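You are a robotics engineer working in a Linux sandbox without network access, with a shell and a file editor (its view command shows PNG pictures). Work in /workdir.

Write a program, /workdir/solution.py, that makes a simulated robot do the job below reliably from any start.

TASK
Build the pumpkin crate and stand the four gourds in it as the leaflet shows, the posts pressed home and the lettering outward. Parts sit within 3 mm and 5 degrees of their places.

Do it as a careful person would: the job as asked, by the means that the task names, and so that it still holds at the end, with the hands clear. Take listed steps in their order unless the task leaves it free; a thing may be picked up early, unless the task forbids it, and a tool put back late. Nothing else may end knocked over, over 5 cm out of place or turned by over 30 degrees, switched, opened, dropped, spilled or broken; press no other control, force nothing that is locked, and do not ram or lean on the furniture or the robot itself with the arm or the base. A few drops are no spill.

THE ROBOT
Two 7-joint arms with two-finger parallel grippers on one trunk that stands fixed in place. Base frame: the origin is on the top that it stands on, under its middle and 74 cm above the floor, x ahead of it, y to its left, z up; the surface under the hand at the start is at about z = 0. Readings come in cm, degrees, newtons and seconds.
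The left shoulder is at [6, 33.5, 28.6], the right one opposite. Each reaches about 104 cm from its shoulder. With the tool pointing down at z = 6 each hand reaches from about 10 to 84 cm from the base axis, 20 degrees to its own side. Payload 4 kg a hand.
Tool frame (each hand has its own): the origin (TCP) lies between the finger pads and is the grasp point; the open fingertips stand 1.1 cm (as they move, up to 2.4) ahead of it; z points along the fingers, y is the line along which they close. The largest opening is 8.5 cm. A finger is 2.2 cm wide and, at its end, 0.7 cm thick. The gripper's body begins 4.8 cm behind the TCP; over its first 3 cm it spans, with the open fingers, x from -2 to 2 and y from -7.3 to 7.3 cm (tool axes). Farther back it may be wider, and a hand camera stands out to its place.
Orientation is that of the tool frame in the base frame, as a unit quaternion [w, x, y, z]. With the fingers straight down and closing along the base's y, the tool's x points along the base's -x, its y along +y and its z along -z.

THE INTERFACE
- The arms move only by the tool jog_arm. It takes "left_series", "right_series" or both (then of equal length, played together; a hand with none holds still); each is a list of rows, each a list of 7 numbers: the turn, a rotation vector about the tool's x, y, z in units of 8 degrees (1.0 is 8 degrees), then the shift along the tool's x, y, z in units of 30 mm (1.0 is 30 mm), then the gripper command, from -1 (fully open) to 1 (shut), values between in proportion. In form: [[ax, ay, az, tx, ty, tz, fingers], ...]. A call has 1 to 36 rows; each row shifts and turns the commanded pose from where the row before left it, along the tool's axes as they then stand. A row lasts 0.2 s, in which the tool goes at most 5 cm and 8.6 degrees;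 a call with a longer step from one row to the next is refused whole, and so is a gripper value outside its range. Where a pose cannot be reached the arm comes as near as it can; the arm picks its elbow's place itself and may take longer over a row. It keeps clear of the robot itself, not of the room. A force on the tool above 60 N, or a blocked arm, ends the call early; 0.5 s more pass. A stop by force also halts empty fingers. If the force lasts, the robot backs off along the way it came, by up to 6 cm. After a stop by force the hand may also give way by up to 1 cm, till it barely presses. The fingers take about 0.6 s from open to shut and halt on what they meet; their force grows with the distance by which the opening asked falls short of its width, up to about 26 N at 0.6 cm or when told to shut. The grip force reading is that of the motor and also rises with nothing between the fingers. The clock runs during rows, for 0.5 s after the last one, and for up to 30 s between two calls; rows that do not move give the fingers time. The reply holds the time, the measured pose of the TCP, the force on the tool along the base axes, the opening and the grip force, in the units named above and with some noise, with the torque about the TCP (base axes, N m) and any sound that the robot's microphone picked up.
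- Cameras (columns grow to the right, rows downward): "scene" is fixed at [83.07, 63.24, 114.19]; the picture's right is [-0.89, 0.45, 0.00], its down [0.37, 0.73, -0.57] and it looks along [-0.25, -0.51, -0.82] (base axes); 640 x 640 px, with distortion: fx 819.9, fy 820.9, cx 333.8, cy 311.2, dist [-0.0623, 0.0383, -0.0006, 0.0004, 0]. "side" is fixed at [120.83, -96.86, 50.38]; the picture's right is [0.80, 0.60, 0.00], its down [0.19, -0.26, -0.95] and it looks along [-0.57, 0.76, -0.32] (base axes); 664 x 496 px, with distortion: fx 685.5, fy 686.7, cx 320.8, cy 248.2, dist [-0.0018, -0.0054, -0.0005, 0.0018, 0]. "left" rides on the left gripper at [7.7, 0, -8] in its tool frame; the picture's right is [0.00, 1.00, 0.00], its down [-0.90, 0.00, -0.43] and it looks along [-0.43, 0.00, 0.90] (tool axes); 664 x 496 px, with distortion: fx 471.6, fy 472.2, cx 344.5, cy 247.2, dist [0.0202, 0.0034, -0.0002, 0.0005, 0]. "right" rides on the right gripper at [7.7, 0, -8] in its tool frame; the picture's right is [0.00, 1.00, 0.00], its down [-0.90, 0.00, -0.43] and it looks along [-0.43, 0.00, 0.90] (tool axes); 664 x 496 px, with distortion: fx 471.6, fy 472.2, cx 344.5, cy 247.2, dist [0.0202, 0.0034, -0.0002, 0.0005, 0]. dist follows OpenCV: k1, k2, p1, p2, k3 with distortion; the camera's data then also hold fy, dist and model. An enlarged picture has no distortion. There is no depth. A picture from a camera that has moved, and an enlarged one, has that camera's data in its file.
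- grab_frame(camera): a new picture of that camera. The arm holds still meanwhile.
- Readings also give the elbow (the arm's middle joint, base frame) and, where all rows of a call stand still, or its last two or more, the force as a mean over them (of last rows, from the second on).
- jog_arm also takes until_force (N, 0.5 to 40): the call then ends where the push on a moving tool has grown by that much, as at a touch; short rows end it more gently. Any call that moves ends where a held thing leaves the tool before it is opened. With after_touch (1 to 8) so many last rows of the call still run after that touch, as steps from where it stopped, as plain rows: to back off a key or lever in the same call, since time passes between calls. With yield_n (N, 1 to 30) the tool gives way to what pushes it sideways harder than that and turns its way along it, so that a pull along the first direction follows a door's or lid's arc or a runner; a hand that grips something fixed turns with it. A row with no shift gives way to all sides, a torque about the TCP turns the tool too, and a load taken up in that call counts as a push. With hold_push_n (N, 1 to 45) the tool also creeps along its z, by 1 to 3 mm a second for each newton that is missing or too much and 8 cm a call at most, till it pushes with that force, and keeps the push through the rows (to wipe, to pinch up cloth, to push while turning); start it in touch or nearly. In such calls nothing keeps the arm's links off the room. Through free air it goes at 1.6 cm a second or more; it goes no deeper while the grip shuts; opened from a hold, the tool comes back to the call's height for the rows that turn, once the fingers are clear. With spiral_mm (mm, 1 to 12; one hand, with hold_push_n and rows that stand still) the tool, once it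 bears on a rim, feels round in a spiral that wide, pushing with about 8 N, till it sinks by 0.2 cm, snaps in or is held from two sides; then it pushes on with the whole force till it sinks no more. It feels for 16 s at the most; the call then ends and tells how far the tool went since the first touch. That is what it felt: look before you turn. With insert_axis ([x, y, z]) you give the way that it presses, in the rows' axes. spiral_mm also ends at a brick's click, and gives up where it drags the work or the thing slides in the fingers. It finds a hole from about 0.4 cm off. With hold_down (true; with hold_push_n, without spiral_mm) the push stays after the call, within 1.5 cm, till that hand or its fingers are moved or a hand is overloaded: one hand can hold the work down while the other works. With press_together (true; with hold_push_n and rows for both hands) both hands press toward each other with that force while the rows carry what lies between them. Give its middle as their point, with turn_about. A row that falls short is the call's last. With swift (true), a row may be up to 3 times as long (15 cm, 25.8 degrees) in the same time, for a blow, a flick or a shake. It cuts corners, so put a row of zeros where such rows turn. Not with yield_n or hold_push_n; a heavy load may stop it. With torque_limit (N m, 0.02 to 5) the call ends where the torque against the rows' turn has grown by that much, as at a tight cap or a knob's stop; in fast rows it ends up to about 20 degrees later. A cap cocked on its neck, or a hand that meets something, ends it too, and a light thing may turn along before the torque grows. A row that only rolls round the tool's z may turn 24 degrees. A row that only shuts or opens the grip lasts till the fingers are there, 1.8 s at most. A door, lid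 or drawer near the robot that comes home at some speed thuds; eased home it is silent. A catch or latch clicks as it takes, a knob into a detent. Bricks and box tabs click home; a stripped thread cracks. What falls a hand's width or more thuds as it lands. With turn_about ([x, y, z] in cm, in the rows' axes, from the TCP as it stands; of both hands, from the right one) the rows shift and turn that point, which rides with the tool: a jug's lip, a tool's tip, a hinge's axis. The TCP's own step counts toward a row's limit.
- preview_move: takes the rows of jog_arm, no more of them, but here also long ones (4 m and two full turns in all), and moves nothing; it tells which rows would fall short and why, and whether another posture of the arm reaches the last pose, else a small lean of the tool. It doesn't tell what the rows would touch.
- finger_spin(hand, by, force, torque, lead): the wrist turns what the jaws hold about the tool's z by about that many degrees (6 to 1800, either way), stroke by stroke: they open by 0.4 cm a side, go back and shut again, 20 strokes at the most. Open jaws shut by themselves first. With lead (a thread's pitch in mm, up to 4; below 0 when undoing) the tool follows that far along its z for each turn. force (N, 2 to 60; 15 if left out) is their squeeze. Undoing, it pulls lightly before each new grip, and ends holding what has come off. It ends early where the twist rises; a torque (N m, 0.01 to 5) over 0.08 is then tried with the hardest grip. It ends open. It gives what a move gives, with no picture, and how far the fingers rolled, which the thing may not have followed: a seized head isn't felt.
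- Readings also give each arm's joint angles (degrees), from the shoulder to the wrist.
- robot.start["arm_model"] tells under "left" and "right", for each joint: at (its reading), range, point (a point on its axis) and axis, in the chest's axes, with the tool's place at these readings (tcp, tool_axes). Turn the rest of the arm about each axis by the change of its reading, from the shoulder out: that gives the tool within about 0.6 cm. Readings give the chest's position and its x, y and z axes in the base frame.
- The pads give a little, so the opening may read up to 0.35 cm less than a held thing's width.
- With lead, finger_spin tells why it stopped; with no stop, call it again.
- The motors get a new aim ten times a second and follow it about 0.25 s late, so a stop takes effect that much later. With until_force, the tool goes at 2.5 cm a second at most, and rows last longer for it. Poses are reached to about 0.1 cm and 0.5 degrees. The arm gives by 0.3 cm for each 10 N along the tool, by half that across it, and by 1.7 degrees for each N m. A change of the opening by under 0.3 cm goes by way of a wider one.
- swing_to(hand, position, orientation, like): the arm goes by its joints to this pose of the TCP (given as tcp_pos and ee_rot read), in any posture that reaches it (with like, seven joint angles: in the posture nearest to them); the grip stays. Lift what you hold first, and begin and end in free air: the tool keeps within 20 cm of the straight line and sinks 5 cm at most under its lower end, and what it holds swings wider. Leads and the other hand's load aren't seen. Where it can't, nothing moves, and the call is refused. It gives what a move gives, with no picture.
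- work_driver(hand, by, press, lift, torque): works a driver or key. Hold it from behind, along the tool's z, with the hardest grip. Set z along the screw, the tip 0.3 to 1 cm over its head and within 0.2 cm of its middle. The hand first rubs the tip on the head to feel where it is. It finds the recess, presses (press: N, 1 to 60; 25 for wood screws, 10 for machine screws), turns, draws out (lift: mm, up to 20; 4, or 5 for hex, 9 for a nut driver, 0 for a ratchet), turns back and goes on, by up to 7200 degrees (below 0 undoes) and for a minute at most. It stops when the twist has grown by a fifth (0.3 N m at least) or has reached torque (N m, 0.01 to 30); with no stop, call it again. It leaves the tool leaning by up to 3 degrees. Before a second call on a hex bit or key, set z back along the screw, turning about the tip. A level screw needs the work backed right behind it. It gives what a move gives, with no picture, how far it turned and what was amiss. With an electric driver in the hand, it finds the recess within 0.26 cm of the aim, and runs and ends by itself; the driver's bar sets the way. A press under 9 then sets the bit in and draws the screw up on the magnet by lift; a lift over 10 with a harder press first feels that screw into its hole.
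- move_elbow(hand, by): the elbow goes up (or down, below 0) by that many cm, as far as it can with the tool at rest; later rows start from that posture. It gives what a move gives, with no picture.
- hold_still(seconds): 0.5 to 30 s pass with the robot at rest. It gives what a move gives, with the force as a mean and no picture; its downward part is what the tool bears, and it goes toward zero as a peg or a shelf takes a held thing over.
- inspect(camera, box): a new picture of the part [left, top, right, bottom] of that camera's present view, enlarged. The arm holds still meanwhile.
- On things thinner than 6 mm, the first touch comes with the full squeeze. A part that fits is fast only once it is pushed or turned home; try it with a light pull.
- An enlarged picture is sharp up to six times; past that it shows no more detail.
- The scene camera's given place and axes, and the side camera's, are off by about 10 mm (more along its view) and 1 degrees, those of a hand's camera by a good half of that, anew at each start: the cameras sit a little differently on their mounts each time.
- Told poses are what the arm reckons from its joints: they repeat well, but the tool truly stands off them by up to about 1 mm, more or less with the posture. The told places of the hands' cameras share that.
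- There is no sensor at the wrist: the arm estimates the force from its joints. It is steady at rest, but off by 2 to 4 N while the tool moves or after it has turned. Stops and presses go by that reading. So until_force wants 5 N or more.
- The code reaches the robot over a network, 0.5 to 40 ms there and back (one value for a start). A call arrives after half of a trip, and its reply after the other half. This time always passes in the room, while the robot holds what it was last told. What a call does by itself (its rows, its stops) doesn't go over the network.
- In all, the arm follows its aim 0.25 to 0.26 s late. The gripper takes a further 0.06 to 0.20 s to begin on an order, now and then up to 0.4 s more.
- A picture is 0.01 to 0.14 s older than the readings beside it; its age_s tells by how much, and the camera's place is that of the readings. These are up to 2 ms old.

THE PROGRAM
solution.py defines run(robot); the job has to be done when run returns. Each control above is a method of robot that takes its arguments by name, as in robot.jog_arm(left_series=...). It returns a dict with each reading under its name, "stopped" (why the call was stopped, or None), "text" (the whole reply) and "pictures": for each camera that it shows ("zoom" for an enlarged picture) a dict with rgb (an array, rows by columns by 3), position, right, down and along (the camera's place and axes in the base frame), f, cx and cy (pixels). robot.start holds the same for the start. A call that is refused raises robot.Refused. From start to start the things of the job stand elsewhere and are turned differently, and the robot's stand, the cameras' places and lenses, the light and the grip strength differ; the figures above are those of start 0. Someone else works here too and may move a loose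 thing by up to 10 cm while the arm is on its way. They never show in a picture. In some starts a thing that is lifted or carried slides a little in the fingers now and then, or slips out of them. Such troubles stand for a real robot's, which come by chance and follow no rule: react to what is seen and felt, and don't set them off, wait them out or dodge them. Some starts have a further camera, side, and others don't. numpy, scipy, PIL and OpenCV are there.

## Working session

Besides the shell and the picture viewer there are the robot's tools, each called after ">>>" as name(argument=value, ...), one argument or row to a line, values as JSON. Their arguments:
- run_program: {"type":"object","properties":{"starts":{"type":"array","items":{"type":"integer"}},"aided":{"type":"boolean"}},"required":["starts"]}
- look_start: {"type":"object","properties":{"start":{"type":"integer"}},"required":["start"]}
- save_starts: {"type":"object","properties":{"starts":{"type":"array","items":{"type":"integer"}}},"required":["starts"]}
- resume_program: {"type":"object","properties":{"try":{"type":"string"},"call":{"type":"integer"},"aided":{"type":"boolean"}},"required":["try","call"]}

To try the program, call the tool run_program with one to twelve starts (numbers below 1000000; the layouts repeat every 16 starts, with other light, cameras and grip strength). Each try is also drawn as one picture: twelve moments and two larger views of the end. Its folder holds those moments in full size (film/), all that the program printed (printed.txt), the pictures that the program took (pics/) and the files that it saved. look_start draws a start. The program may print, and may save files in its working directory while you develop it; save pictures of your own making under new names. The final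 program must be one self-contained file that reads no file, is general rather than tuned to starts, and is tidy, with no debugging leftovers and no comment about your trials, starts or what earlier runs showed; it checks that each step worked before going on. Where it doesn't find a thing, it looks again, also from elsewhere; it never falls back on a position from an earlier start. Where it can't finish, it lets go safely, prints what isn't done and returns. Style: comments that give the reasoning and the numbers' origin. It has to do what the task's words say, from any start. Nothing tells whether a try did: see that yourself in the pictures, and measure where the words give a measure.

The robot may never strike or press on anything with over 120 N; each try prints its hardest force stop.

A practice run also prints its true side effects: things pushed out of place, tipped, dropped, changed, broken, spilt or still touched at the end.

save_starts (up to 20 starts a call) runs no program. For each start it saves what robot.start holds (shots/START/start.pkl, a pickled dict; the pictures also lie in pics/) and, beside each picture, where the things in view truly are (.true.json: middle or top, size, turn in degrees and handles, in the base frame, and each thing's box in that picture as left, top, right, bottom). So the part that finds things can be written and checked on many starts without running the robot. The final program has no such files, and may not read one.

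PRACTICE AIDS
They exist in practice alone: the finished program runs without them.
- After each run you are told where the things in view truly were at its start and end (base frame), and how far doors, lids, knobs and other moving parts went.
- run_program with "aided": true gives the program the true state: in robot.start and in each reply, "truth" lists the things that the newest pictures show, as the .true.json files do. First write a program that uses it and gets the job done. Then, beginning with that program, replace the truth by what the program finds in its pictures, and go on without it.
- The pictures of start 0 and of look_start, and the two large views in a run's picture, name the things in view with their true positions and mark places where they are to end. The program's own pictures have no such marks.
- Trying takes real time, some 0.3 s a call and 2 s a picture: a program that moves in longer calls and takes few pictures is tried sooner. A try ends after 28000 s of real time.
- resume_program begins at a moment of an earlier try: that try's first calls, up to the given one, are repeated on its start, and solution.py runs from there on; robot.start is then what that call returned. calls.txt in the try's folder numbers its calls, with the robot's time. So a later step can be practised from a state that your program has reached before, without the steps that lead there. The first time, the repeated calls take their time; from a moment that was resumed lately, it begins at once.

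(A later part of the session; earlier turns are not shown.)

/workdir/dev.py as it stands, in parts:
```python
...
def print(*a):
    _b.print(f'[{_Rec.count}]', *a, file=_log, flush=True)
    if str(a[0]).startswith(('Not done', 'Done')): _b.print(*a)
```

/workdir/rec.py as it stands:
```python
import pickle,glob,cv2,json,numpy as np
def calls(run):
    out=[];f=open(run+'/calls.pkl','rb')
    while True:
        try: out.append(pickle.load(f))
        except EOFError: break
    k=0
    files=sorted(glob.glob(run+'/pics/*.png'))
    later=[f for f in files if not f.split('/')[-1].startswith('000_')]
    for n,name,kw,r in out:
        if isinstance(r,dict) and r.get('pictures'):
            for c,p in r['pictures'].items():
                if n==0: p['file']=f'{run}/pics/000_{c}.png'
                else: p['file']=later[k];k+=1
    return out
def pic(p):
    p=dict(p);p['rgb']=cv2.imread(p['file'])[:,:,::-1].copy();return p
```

View /workdir/v/t.png

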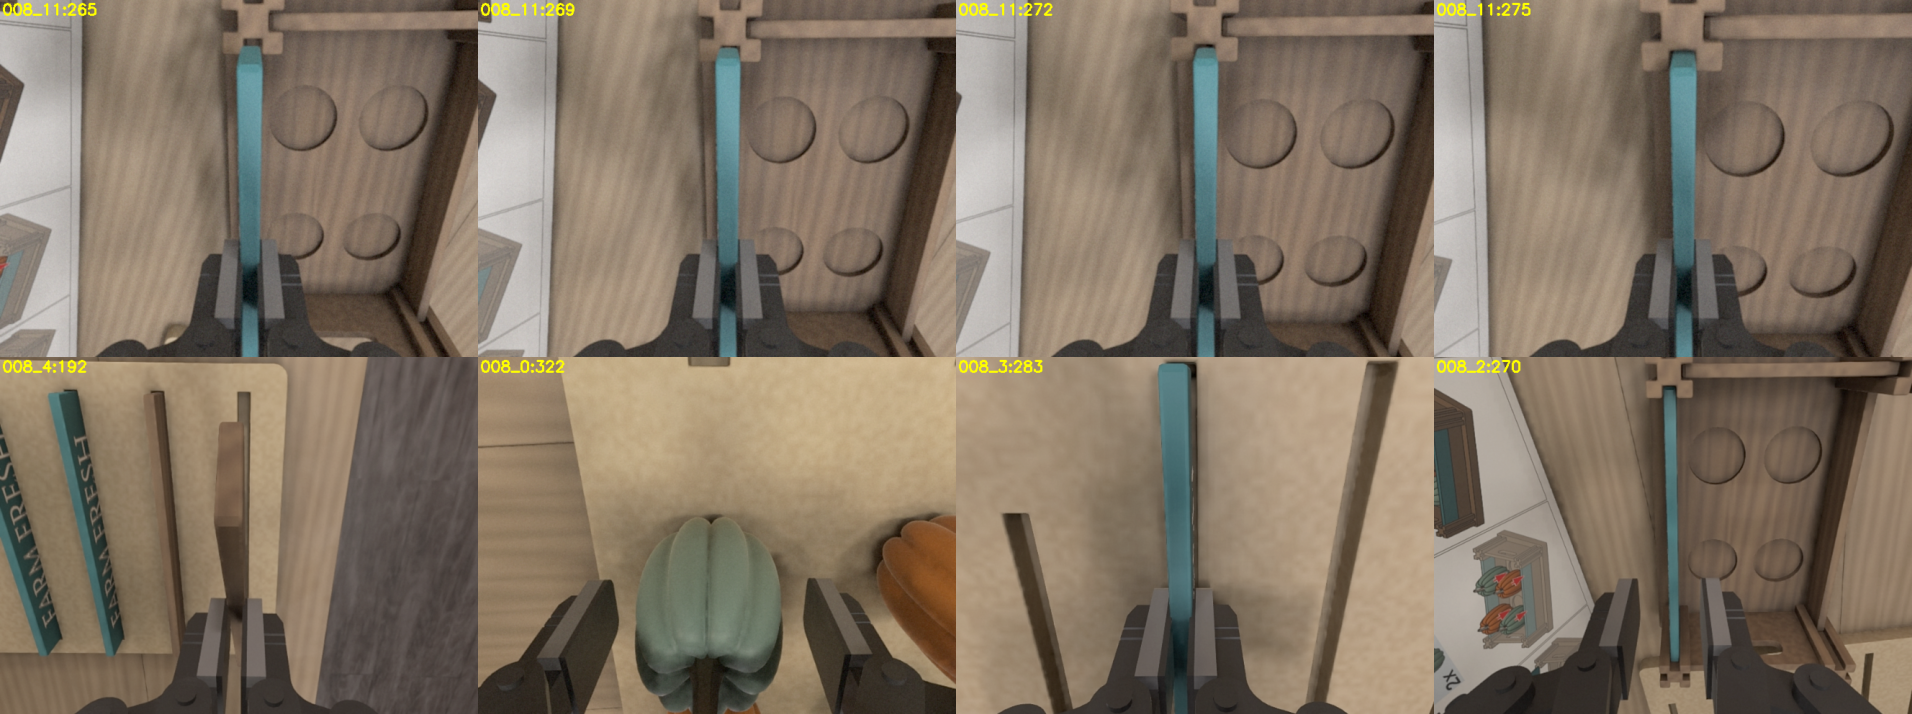

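View /workdir/runs/008_start2/film.png

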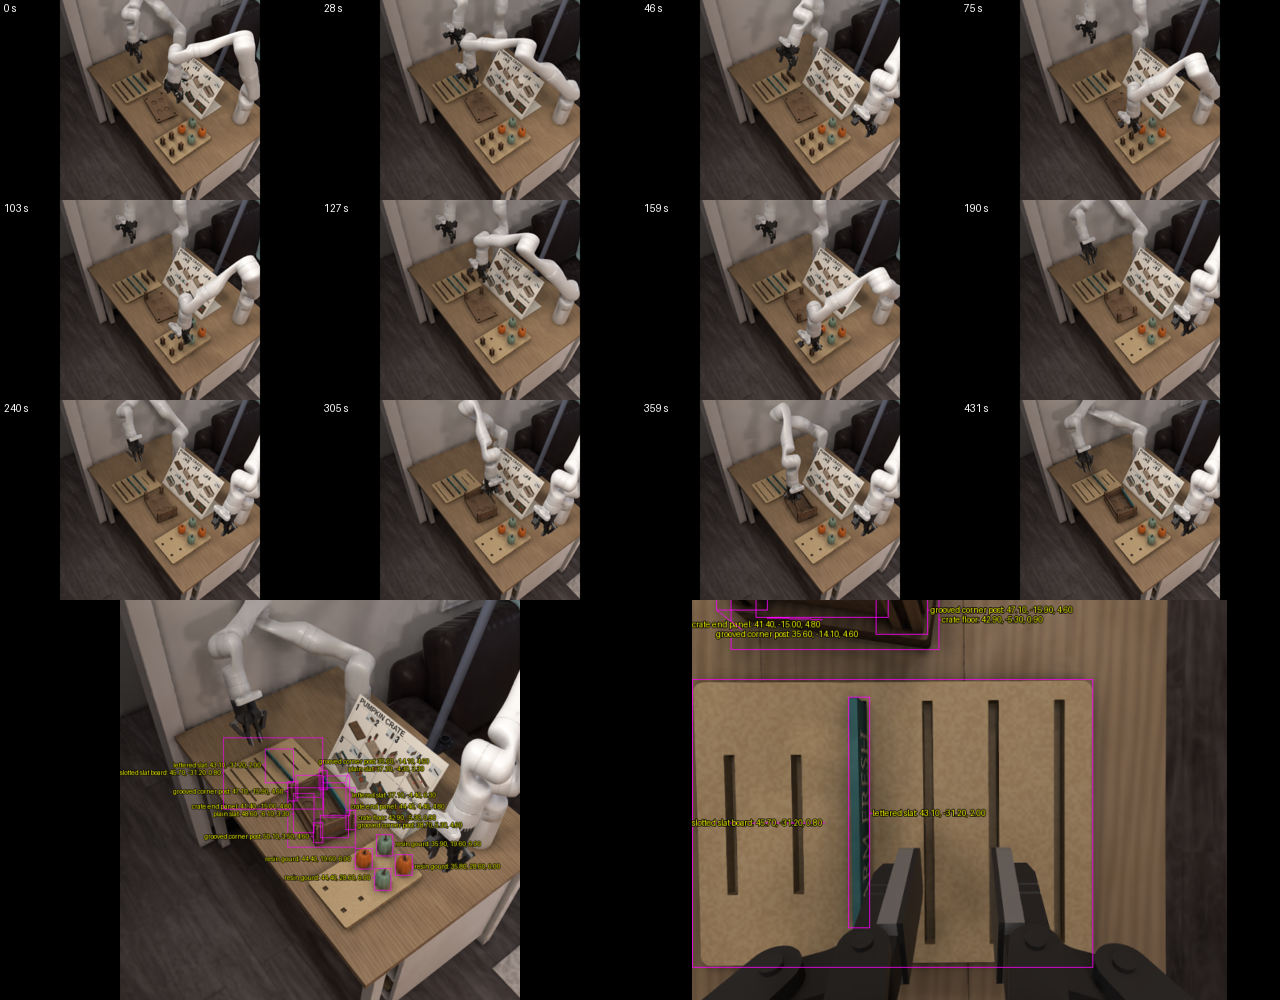

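```bash
cd /workdir
cat > moved.py <<'E'
import rec,sys,numpy as np
for run in sys.argv[1:]:
    C=rec.calls(run);seen={}
    for n,name,kw,r in C:
        if not isinstance(r,dict): continue
        if 'left_tcp_pos' in r: last=r
        if r.get('pictures') and r.get('truth'):
            for t in r['truth']:
                if t['name'] in('resin gourd','crate floor','crate post board','slotted slat board'):
                    k=(t['name'],round(t['yaw']/25) if 'gourd' in t['name'] else 0)
                    c=np.array(t['centre'])
                    if k in seen and np.linalg.norm(seen[k][1]-c)>1 and c[2]<6.2 and c[2]!=5.6 and abs(c[2]-seen[k][1][2])<.1: print(run,k,seen[k],'->',n,c,last['time_s'])
                    seen[k]=(n,c)
E
python moved.py runs/008_start*; grep -h "POST\|WALL" runs/008_start3/log.txt | head -6 | tr '\n' ' '; echo; grep -h -A1 "far end in" runs/008_start{0,1,2,3,5,8}/log.txt | grep -v "^--" | sed 's/^\[[0-9]*\] *//' | cut -c1-52 | paste - - | cut -c1-92 | head -40; grep -h "lettering" runs/008_start*/log.txt | sed 's/np.float..//g' | cut -c1-70 | head -8; grep -h -A2 WALL runs/008_start*/log.txt | grep "fit" | awk 'NR%2==1' | cut -c1-90 | sed 's/^\[[0-9]*\] *fit//' | paste - - | head -24
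```

```text
runs/008_start3 ('resin gourd', 4) (31, array([48.7, 20.5,  6. ])) -> 35 [51.8 20.7  6. ] 74.0
runs/008_start4 ('resin gourd', 4) (53, array([46.8, 25. ,  6. ])) -> 56 [53.6 27.6  6. ] 104.6
[32] POST (-9.8, -5.8) 0 [53] POST (-9.8, 5.8) 0 [72] POST (9.8, -5.8) 0 [92] POST (9.8, 5.8) 0 [115] WALL end panel None [9.8 0.  0. ] [145] WALL end panel None [-9.8  0.   0. ] 
far end in [ 0.03 -0.01 -0.06  0.3  -0.2  -0.06] [ 0	crate [0.04 0.04 0.06] 0.92 163 [0.01 0
far end in [ 0.07 -0.02 -0.06  0.17  0.15 -0.05] [0.	crate [-0.01 -0.02  0.04] 0.89 188 [0.0
far end in [ 0.08 -0.05 -0.03 -0.12 -0.23 -0.05] [1.	crate [-0.01  0.01  0.04] 0.94 140 [0.0
far end in [ 0.01 -0.04 -0.01 -0.04 -0.12  0.11] [-0	crate [-0.05 -0.05 -0.06] 0.91 146 [0.0
far end in [ 0.08 -0.01 -0.04 -0.04 -0.14  0.04] [0.	crate [ 0.04 -0.    0.05] 0.89 137 [0.0
far end in [ 0.07  0.05  0.   -0.11 -0.29 -0.01] [-0	crate [-0.    0.02 -0.01] 0.95 154 [0.0
far end in [ 0.11 -0.06 -0.01 -0.04 -0.13  0.15] [ 1	crate [-0.03  0.    0.05] 0.82 151 [0.0
far end in [ 0.1   0.   -0.05  0.05 -0.14  0.14] [ 2	crate [-0.03 -0.   -0.04] 0.9 188 [0.01
far end in [ 0.05 -0.03 -0.03  0.08 -0.31 -0.07] [1.	crate [-0.06 -0.    0.1 ] 0.91 136 [0.0
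far end in [ 0.07 -0.04  0.02 -0.05 -0.19 -0.12] [-0	crate [-0.02 -0.01 -0.09] 0.94 152 [0.0
far end in [ 0.06 -0.02  0.05 -0.24 -0.28  0.24] [1.	crate [ 0.02 -0.01  0.03] 0.9 133 [0.01
far end in [ 0.01  0.01  0.   -0.17 -0.13  0.11] [-2	crate [-0.07 -0.02 -0.18] 0.91 143 [0.0
far end in [ 0.07  0.04 -0.04  0.29  0.13  0.03] [0.	crate [ 0.01  0.02 -0.05] 0.96 184 [0.0
far end in [ 0.05  0.01 -0.01 -0.07 -0.1   0.28] [ 1	crate [ 0.01  0.03 -0.11] 0.86 174 [0.0
far end in [ 0.05  0.02  0.    0.01 -0.12  0.07] [2.	crate [-0.03 -0.01  0.06] 0.98 161 [0.0
far end in [ 0.08 -0.04  0.06  0.32 -0.13  0.05] [-1	crate [ 0.    0.01 -0.01] 0.91 144 [0.0
far end in [ 0.05 -0.02 -0.09  0.05  0.04 -0.03] [ 0	crate [ 0.02 -0.02  0.02] 0.95 159 [0.0
far end in [ 0.06  0.    0.02  0.3  -0.08 -0.17] [ 0	crate [0.01 0.05 0.07] 0.88 155 [0.01 0
far end in [ 0.14 -0.   -0.    0.07 -0.2   0.02] [ 2	crate [ 0.   -0.02  0.01] 0.9 157 [0.01
far end in [ 0.02  0.02  0.01 -0.04  0.21  0.02] [-1	crate [-0.02  0.03  0.11] 0.94 129 [0.0
far end in [ 0.04  0.01 -0.02  0.2  -0.28 -0.14] [-0	crate [-0.02 -0.01 -0.11] 0.9 102 [0.01
far end in [ 0.08  0.04 -0.01 -0.04  0.13  0.08] [0.	crate [-0.01  0.04  0.06] 0.95 124 [0.0
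far end in [ 0.06  0.03 -0.03  0.07  0.14 -0.27] [ 0	crate [ 0.02 -0.01  0.1 ] 0.88 157 [0.0
far end in [ 0.04 -0.03 -0.03 -0.04 -0.31  0.01] [ 3	crate [-0.    0.   -0.11] 0.92 182 [0.0
far end in [ 0.05  0.07 -0.03  0.22  0.13 -0.03] [-0	crate [ 0.01  0.   -0.01] 0.94 132 [0.0
far end in [ 0.04  0.03  0.01 -0.18 -0.03 -0.06] [-2	crate [ 0.01  0.01 -0.03] 0.95 141 [0.0
far end in [ 0.03 -0.03  0.04  0.06  0.05 -0.05] [ 0	crate [-0.03  0.01  0.13] 0.94 129 [0.0
far end in [ 0.01 -0.05  0.01  0.29 -0.2  -0.26] [-3	crate [-0.01 -0.01 -0.  ] 0.92 135 [0. 
far end in [ 0.06  0.04 -0.1  -0.04 -0.09 -0.01] [ 0	crate [ 0.02  0.01 -0.04] 0.83 142 [0.0
far end in [ 0.06  0.02 -0.06 -0.18 -0.19  0.02] [0.	crate [ 0.03 -0.01 -0.03] 0.86 162 [0.0
far end in [ 0.05  0.03  0.01  0.33 -0.15 -0.07] [ 0	crate [-0.    0.    0.02] 0.93 153 [0.0
far end in [ 0.01  0.05 -0.01  0.26 -0.23  0.1 ] [-1	crate [-0.06 -0.01 -0.17] 0.93 164 [0.0
far end in [ 0.05 -0.04 -0.04 -0.07 -0.04 -0.03] [-1	crate [-0.01 -0.01  0.1 ] 0.88 147 [0.0
far end in [ 0.05 -0.04 -0.03 -0.02 -0.21 -0.12] [-0	crate [-0.02 -0.01 -0.07] 0.92 155 [0.0
[251]    lettering {(-1.0): (0.9691031), (1.0): (0.22754908)}
[287]    lettering {(-1.0): (0.9768646), (1.0): (0.306288)}
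[234]    lettering {(-1.0): (0.92780805), (1.0): (0.22825074)}
[270]    lettering {(-1.0): (0.93295574), (1.0): (0.25301576)}
[249]    lettering {(-1.0): (0.91396785), (1.0): (0.2791078)}
[241]    lettering {(-1.0): (0.9829805), (1.0): (0.19443798)}
[243]    lettering {(-1.0): (1.0204549), (1.0): (0.19813251)}
[278]    lettering {(-1.0): (1.0151803), (1.0): (0.25746775)}
 end panel [-0.01 -0.02  0.    0.    0.   -0.01] 0.97 155	 end panel [-0.04 -0.04  0.    0.    0.   -0.01] 0.96 154
 slat [ 0.03 -0.06  0.    0.    0.   -0.  ] 0.86 119	 slat [ 0.04 -0.02  0.    0.    0.   -0.04] 0.82 113
 slat [ 0.01 -0.03  0.    0.    0.   -0.04] 0.98 135	 end panel [ 0.02  0.02  0.    0.    0.   -0.08] 0.95 153
 end panel [ 0.01  0.04  0.    0.    0.   -0.05] 0.95 153	 slat [ 0.04  0.05  0.    0.    0.   -0.08] 0.96 130
 slat [ 0.05  0.04  0.    0.    0.   -0.01] 0.82 112	 slat [0.04 0.03 0.   0.   0.   0.02] 0.97 132
 end panel [-0.01 -0.12  0.    0.    0.    0.09] 0.79 138	 end panel [ 0.01 -0.08  0.    0.    0.    0.19] 0.77 132
 slat [-0.06 -0.03  0.    0.    0.    0.12] 0.95 139	 slat [-0.04 -0.02  0.    0.    0.    0.11] 0.98 143
 slat [-0.04 -0.02  0.    0.    0.    0.22] 0.95 139	 end panel [ 0.    0.02  0.    0.    0.   -0.36] 0.79 33
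 end panel [ 0.    0.03  0.    0.    0.   -0.18] 0.74 32	 slat [ 0.    0.01  0.    0.    0.   -0.12] 0.82 33
 slat [ 0.   -0.01  0.    0.    0.    0.12] 0.88 35	 end panel [-0.05 -0.02  0.    0.    0.   -0.  ] 0.97 139
 end panel [-0.08  0.    0.    0.    0.    0.19] 0.97 142	 slat [0.01 0.03 0.   0.   0.   0.07] 0.96 128
 slat [-0.01  0.17  0.    0.    0.   -0.09] 0.92 124	 slat [-0.02  0.18  0.    0.    0.   -0.05] 0.97 132
 end panel [0.05 0.01 0.   0.   0.   0.21] 0.92 152	 end panel [0.03 0.   0.   0.   0.   0.23] 0.92 160
 slat [ 0.02 -0.11  0.    0.    0.    0.09] 0.94 135	 end panel [ 0.01 -0.05  0.    0.    0.    0.07] 0.91 140
 end panel [ 0.01 -0.06  0.    0.    0.   -0.01] 0.97 153	 slat [ 0.   -0.06  0.    0.    0.   -0.01] 0.98 133
 slat [-0.01 -0.11  0.    0.    0.    0.01] 0.77 105	 slat [-0.02 -0.16  0.    0.    0.   -0.01] 0.9 123
 end panel [-0.03 -0.05  0.    0.    0.    0.05] 0.94 154	 end panel [-0.02  0.1   0.    0.    0.   -0.23] 0.96 155
 slat [-0.06  0.12  0.    0.    0.   -0.24] 0.91 129	 slat [-0.03  0.13  0.    0.    0.   -0.18] 0.94 133
 slat [-0.02  0.12  0.    0.    0.   -0.2 ] 0.92 131	
```

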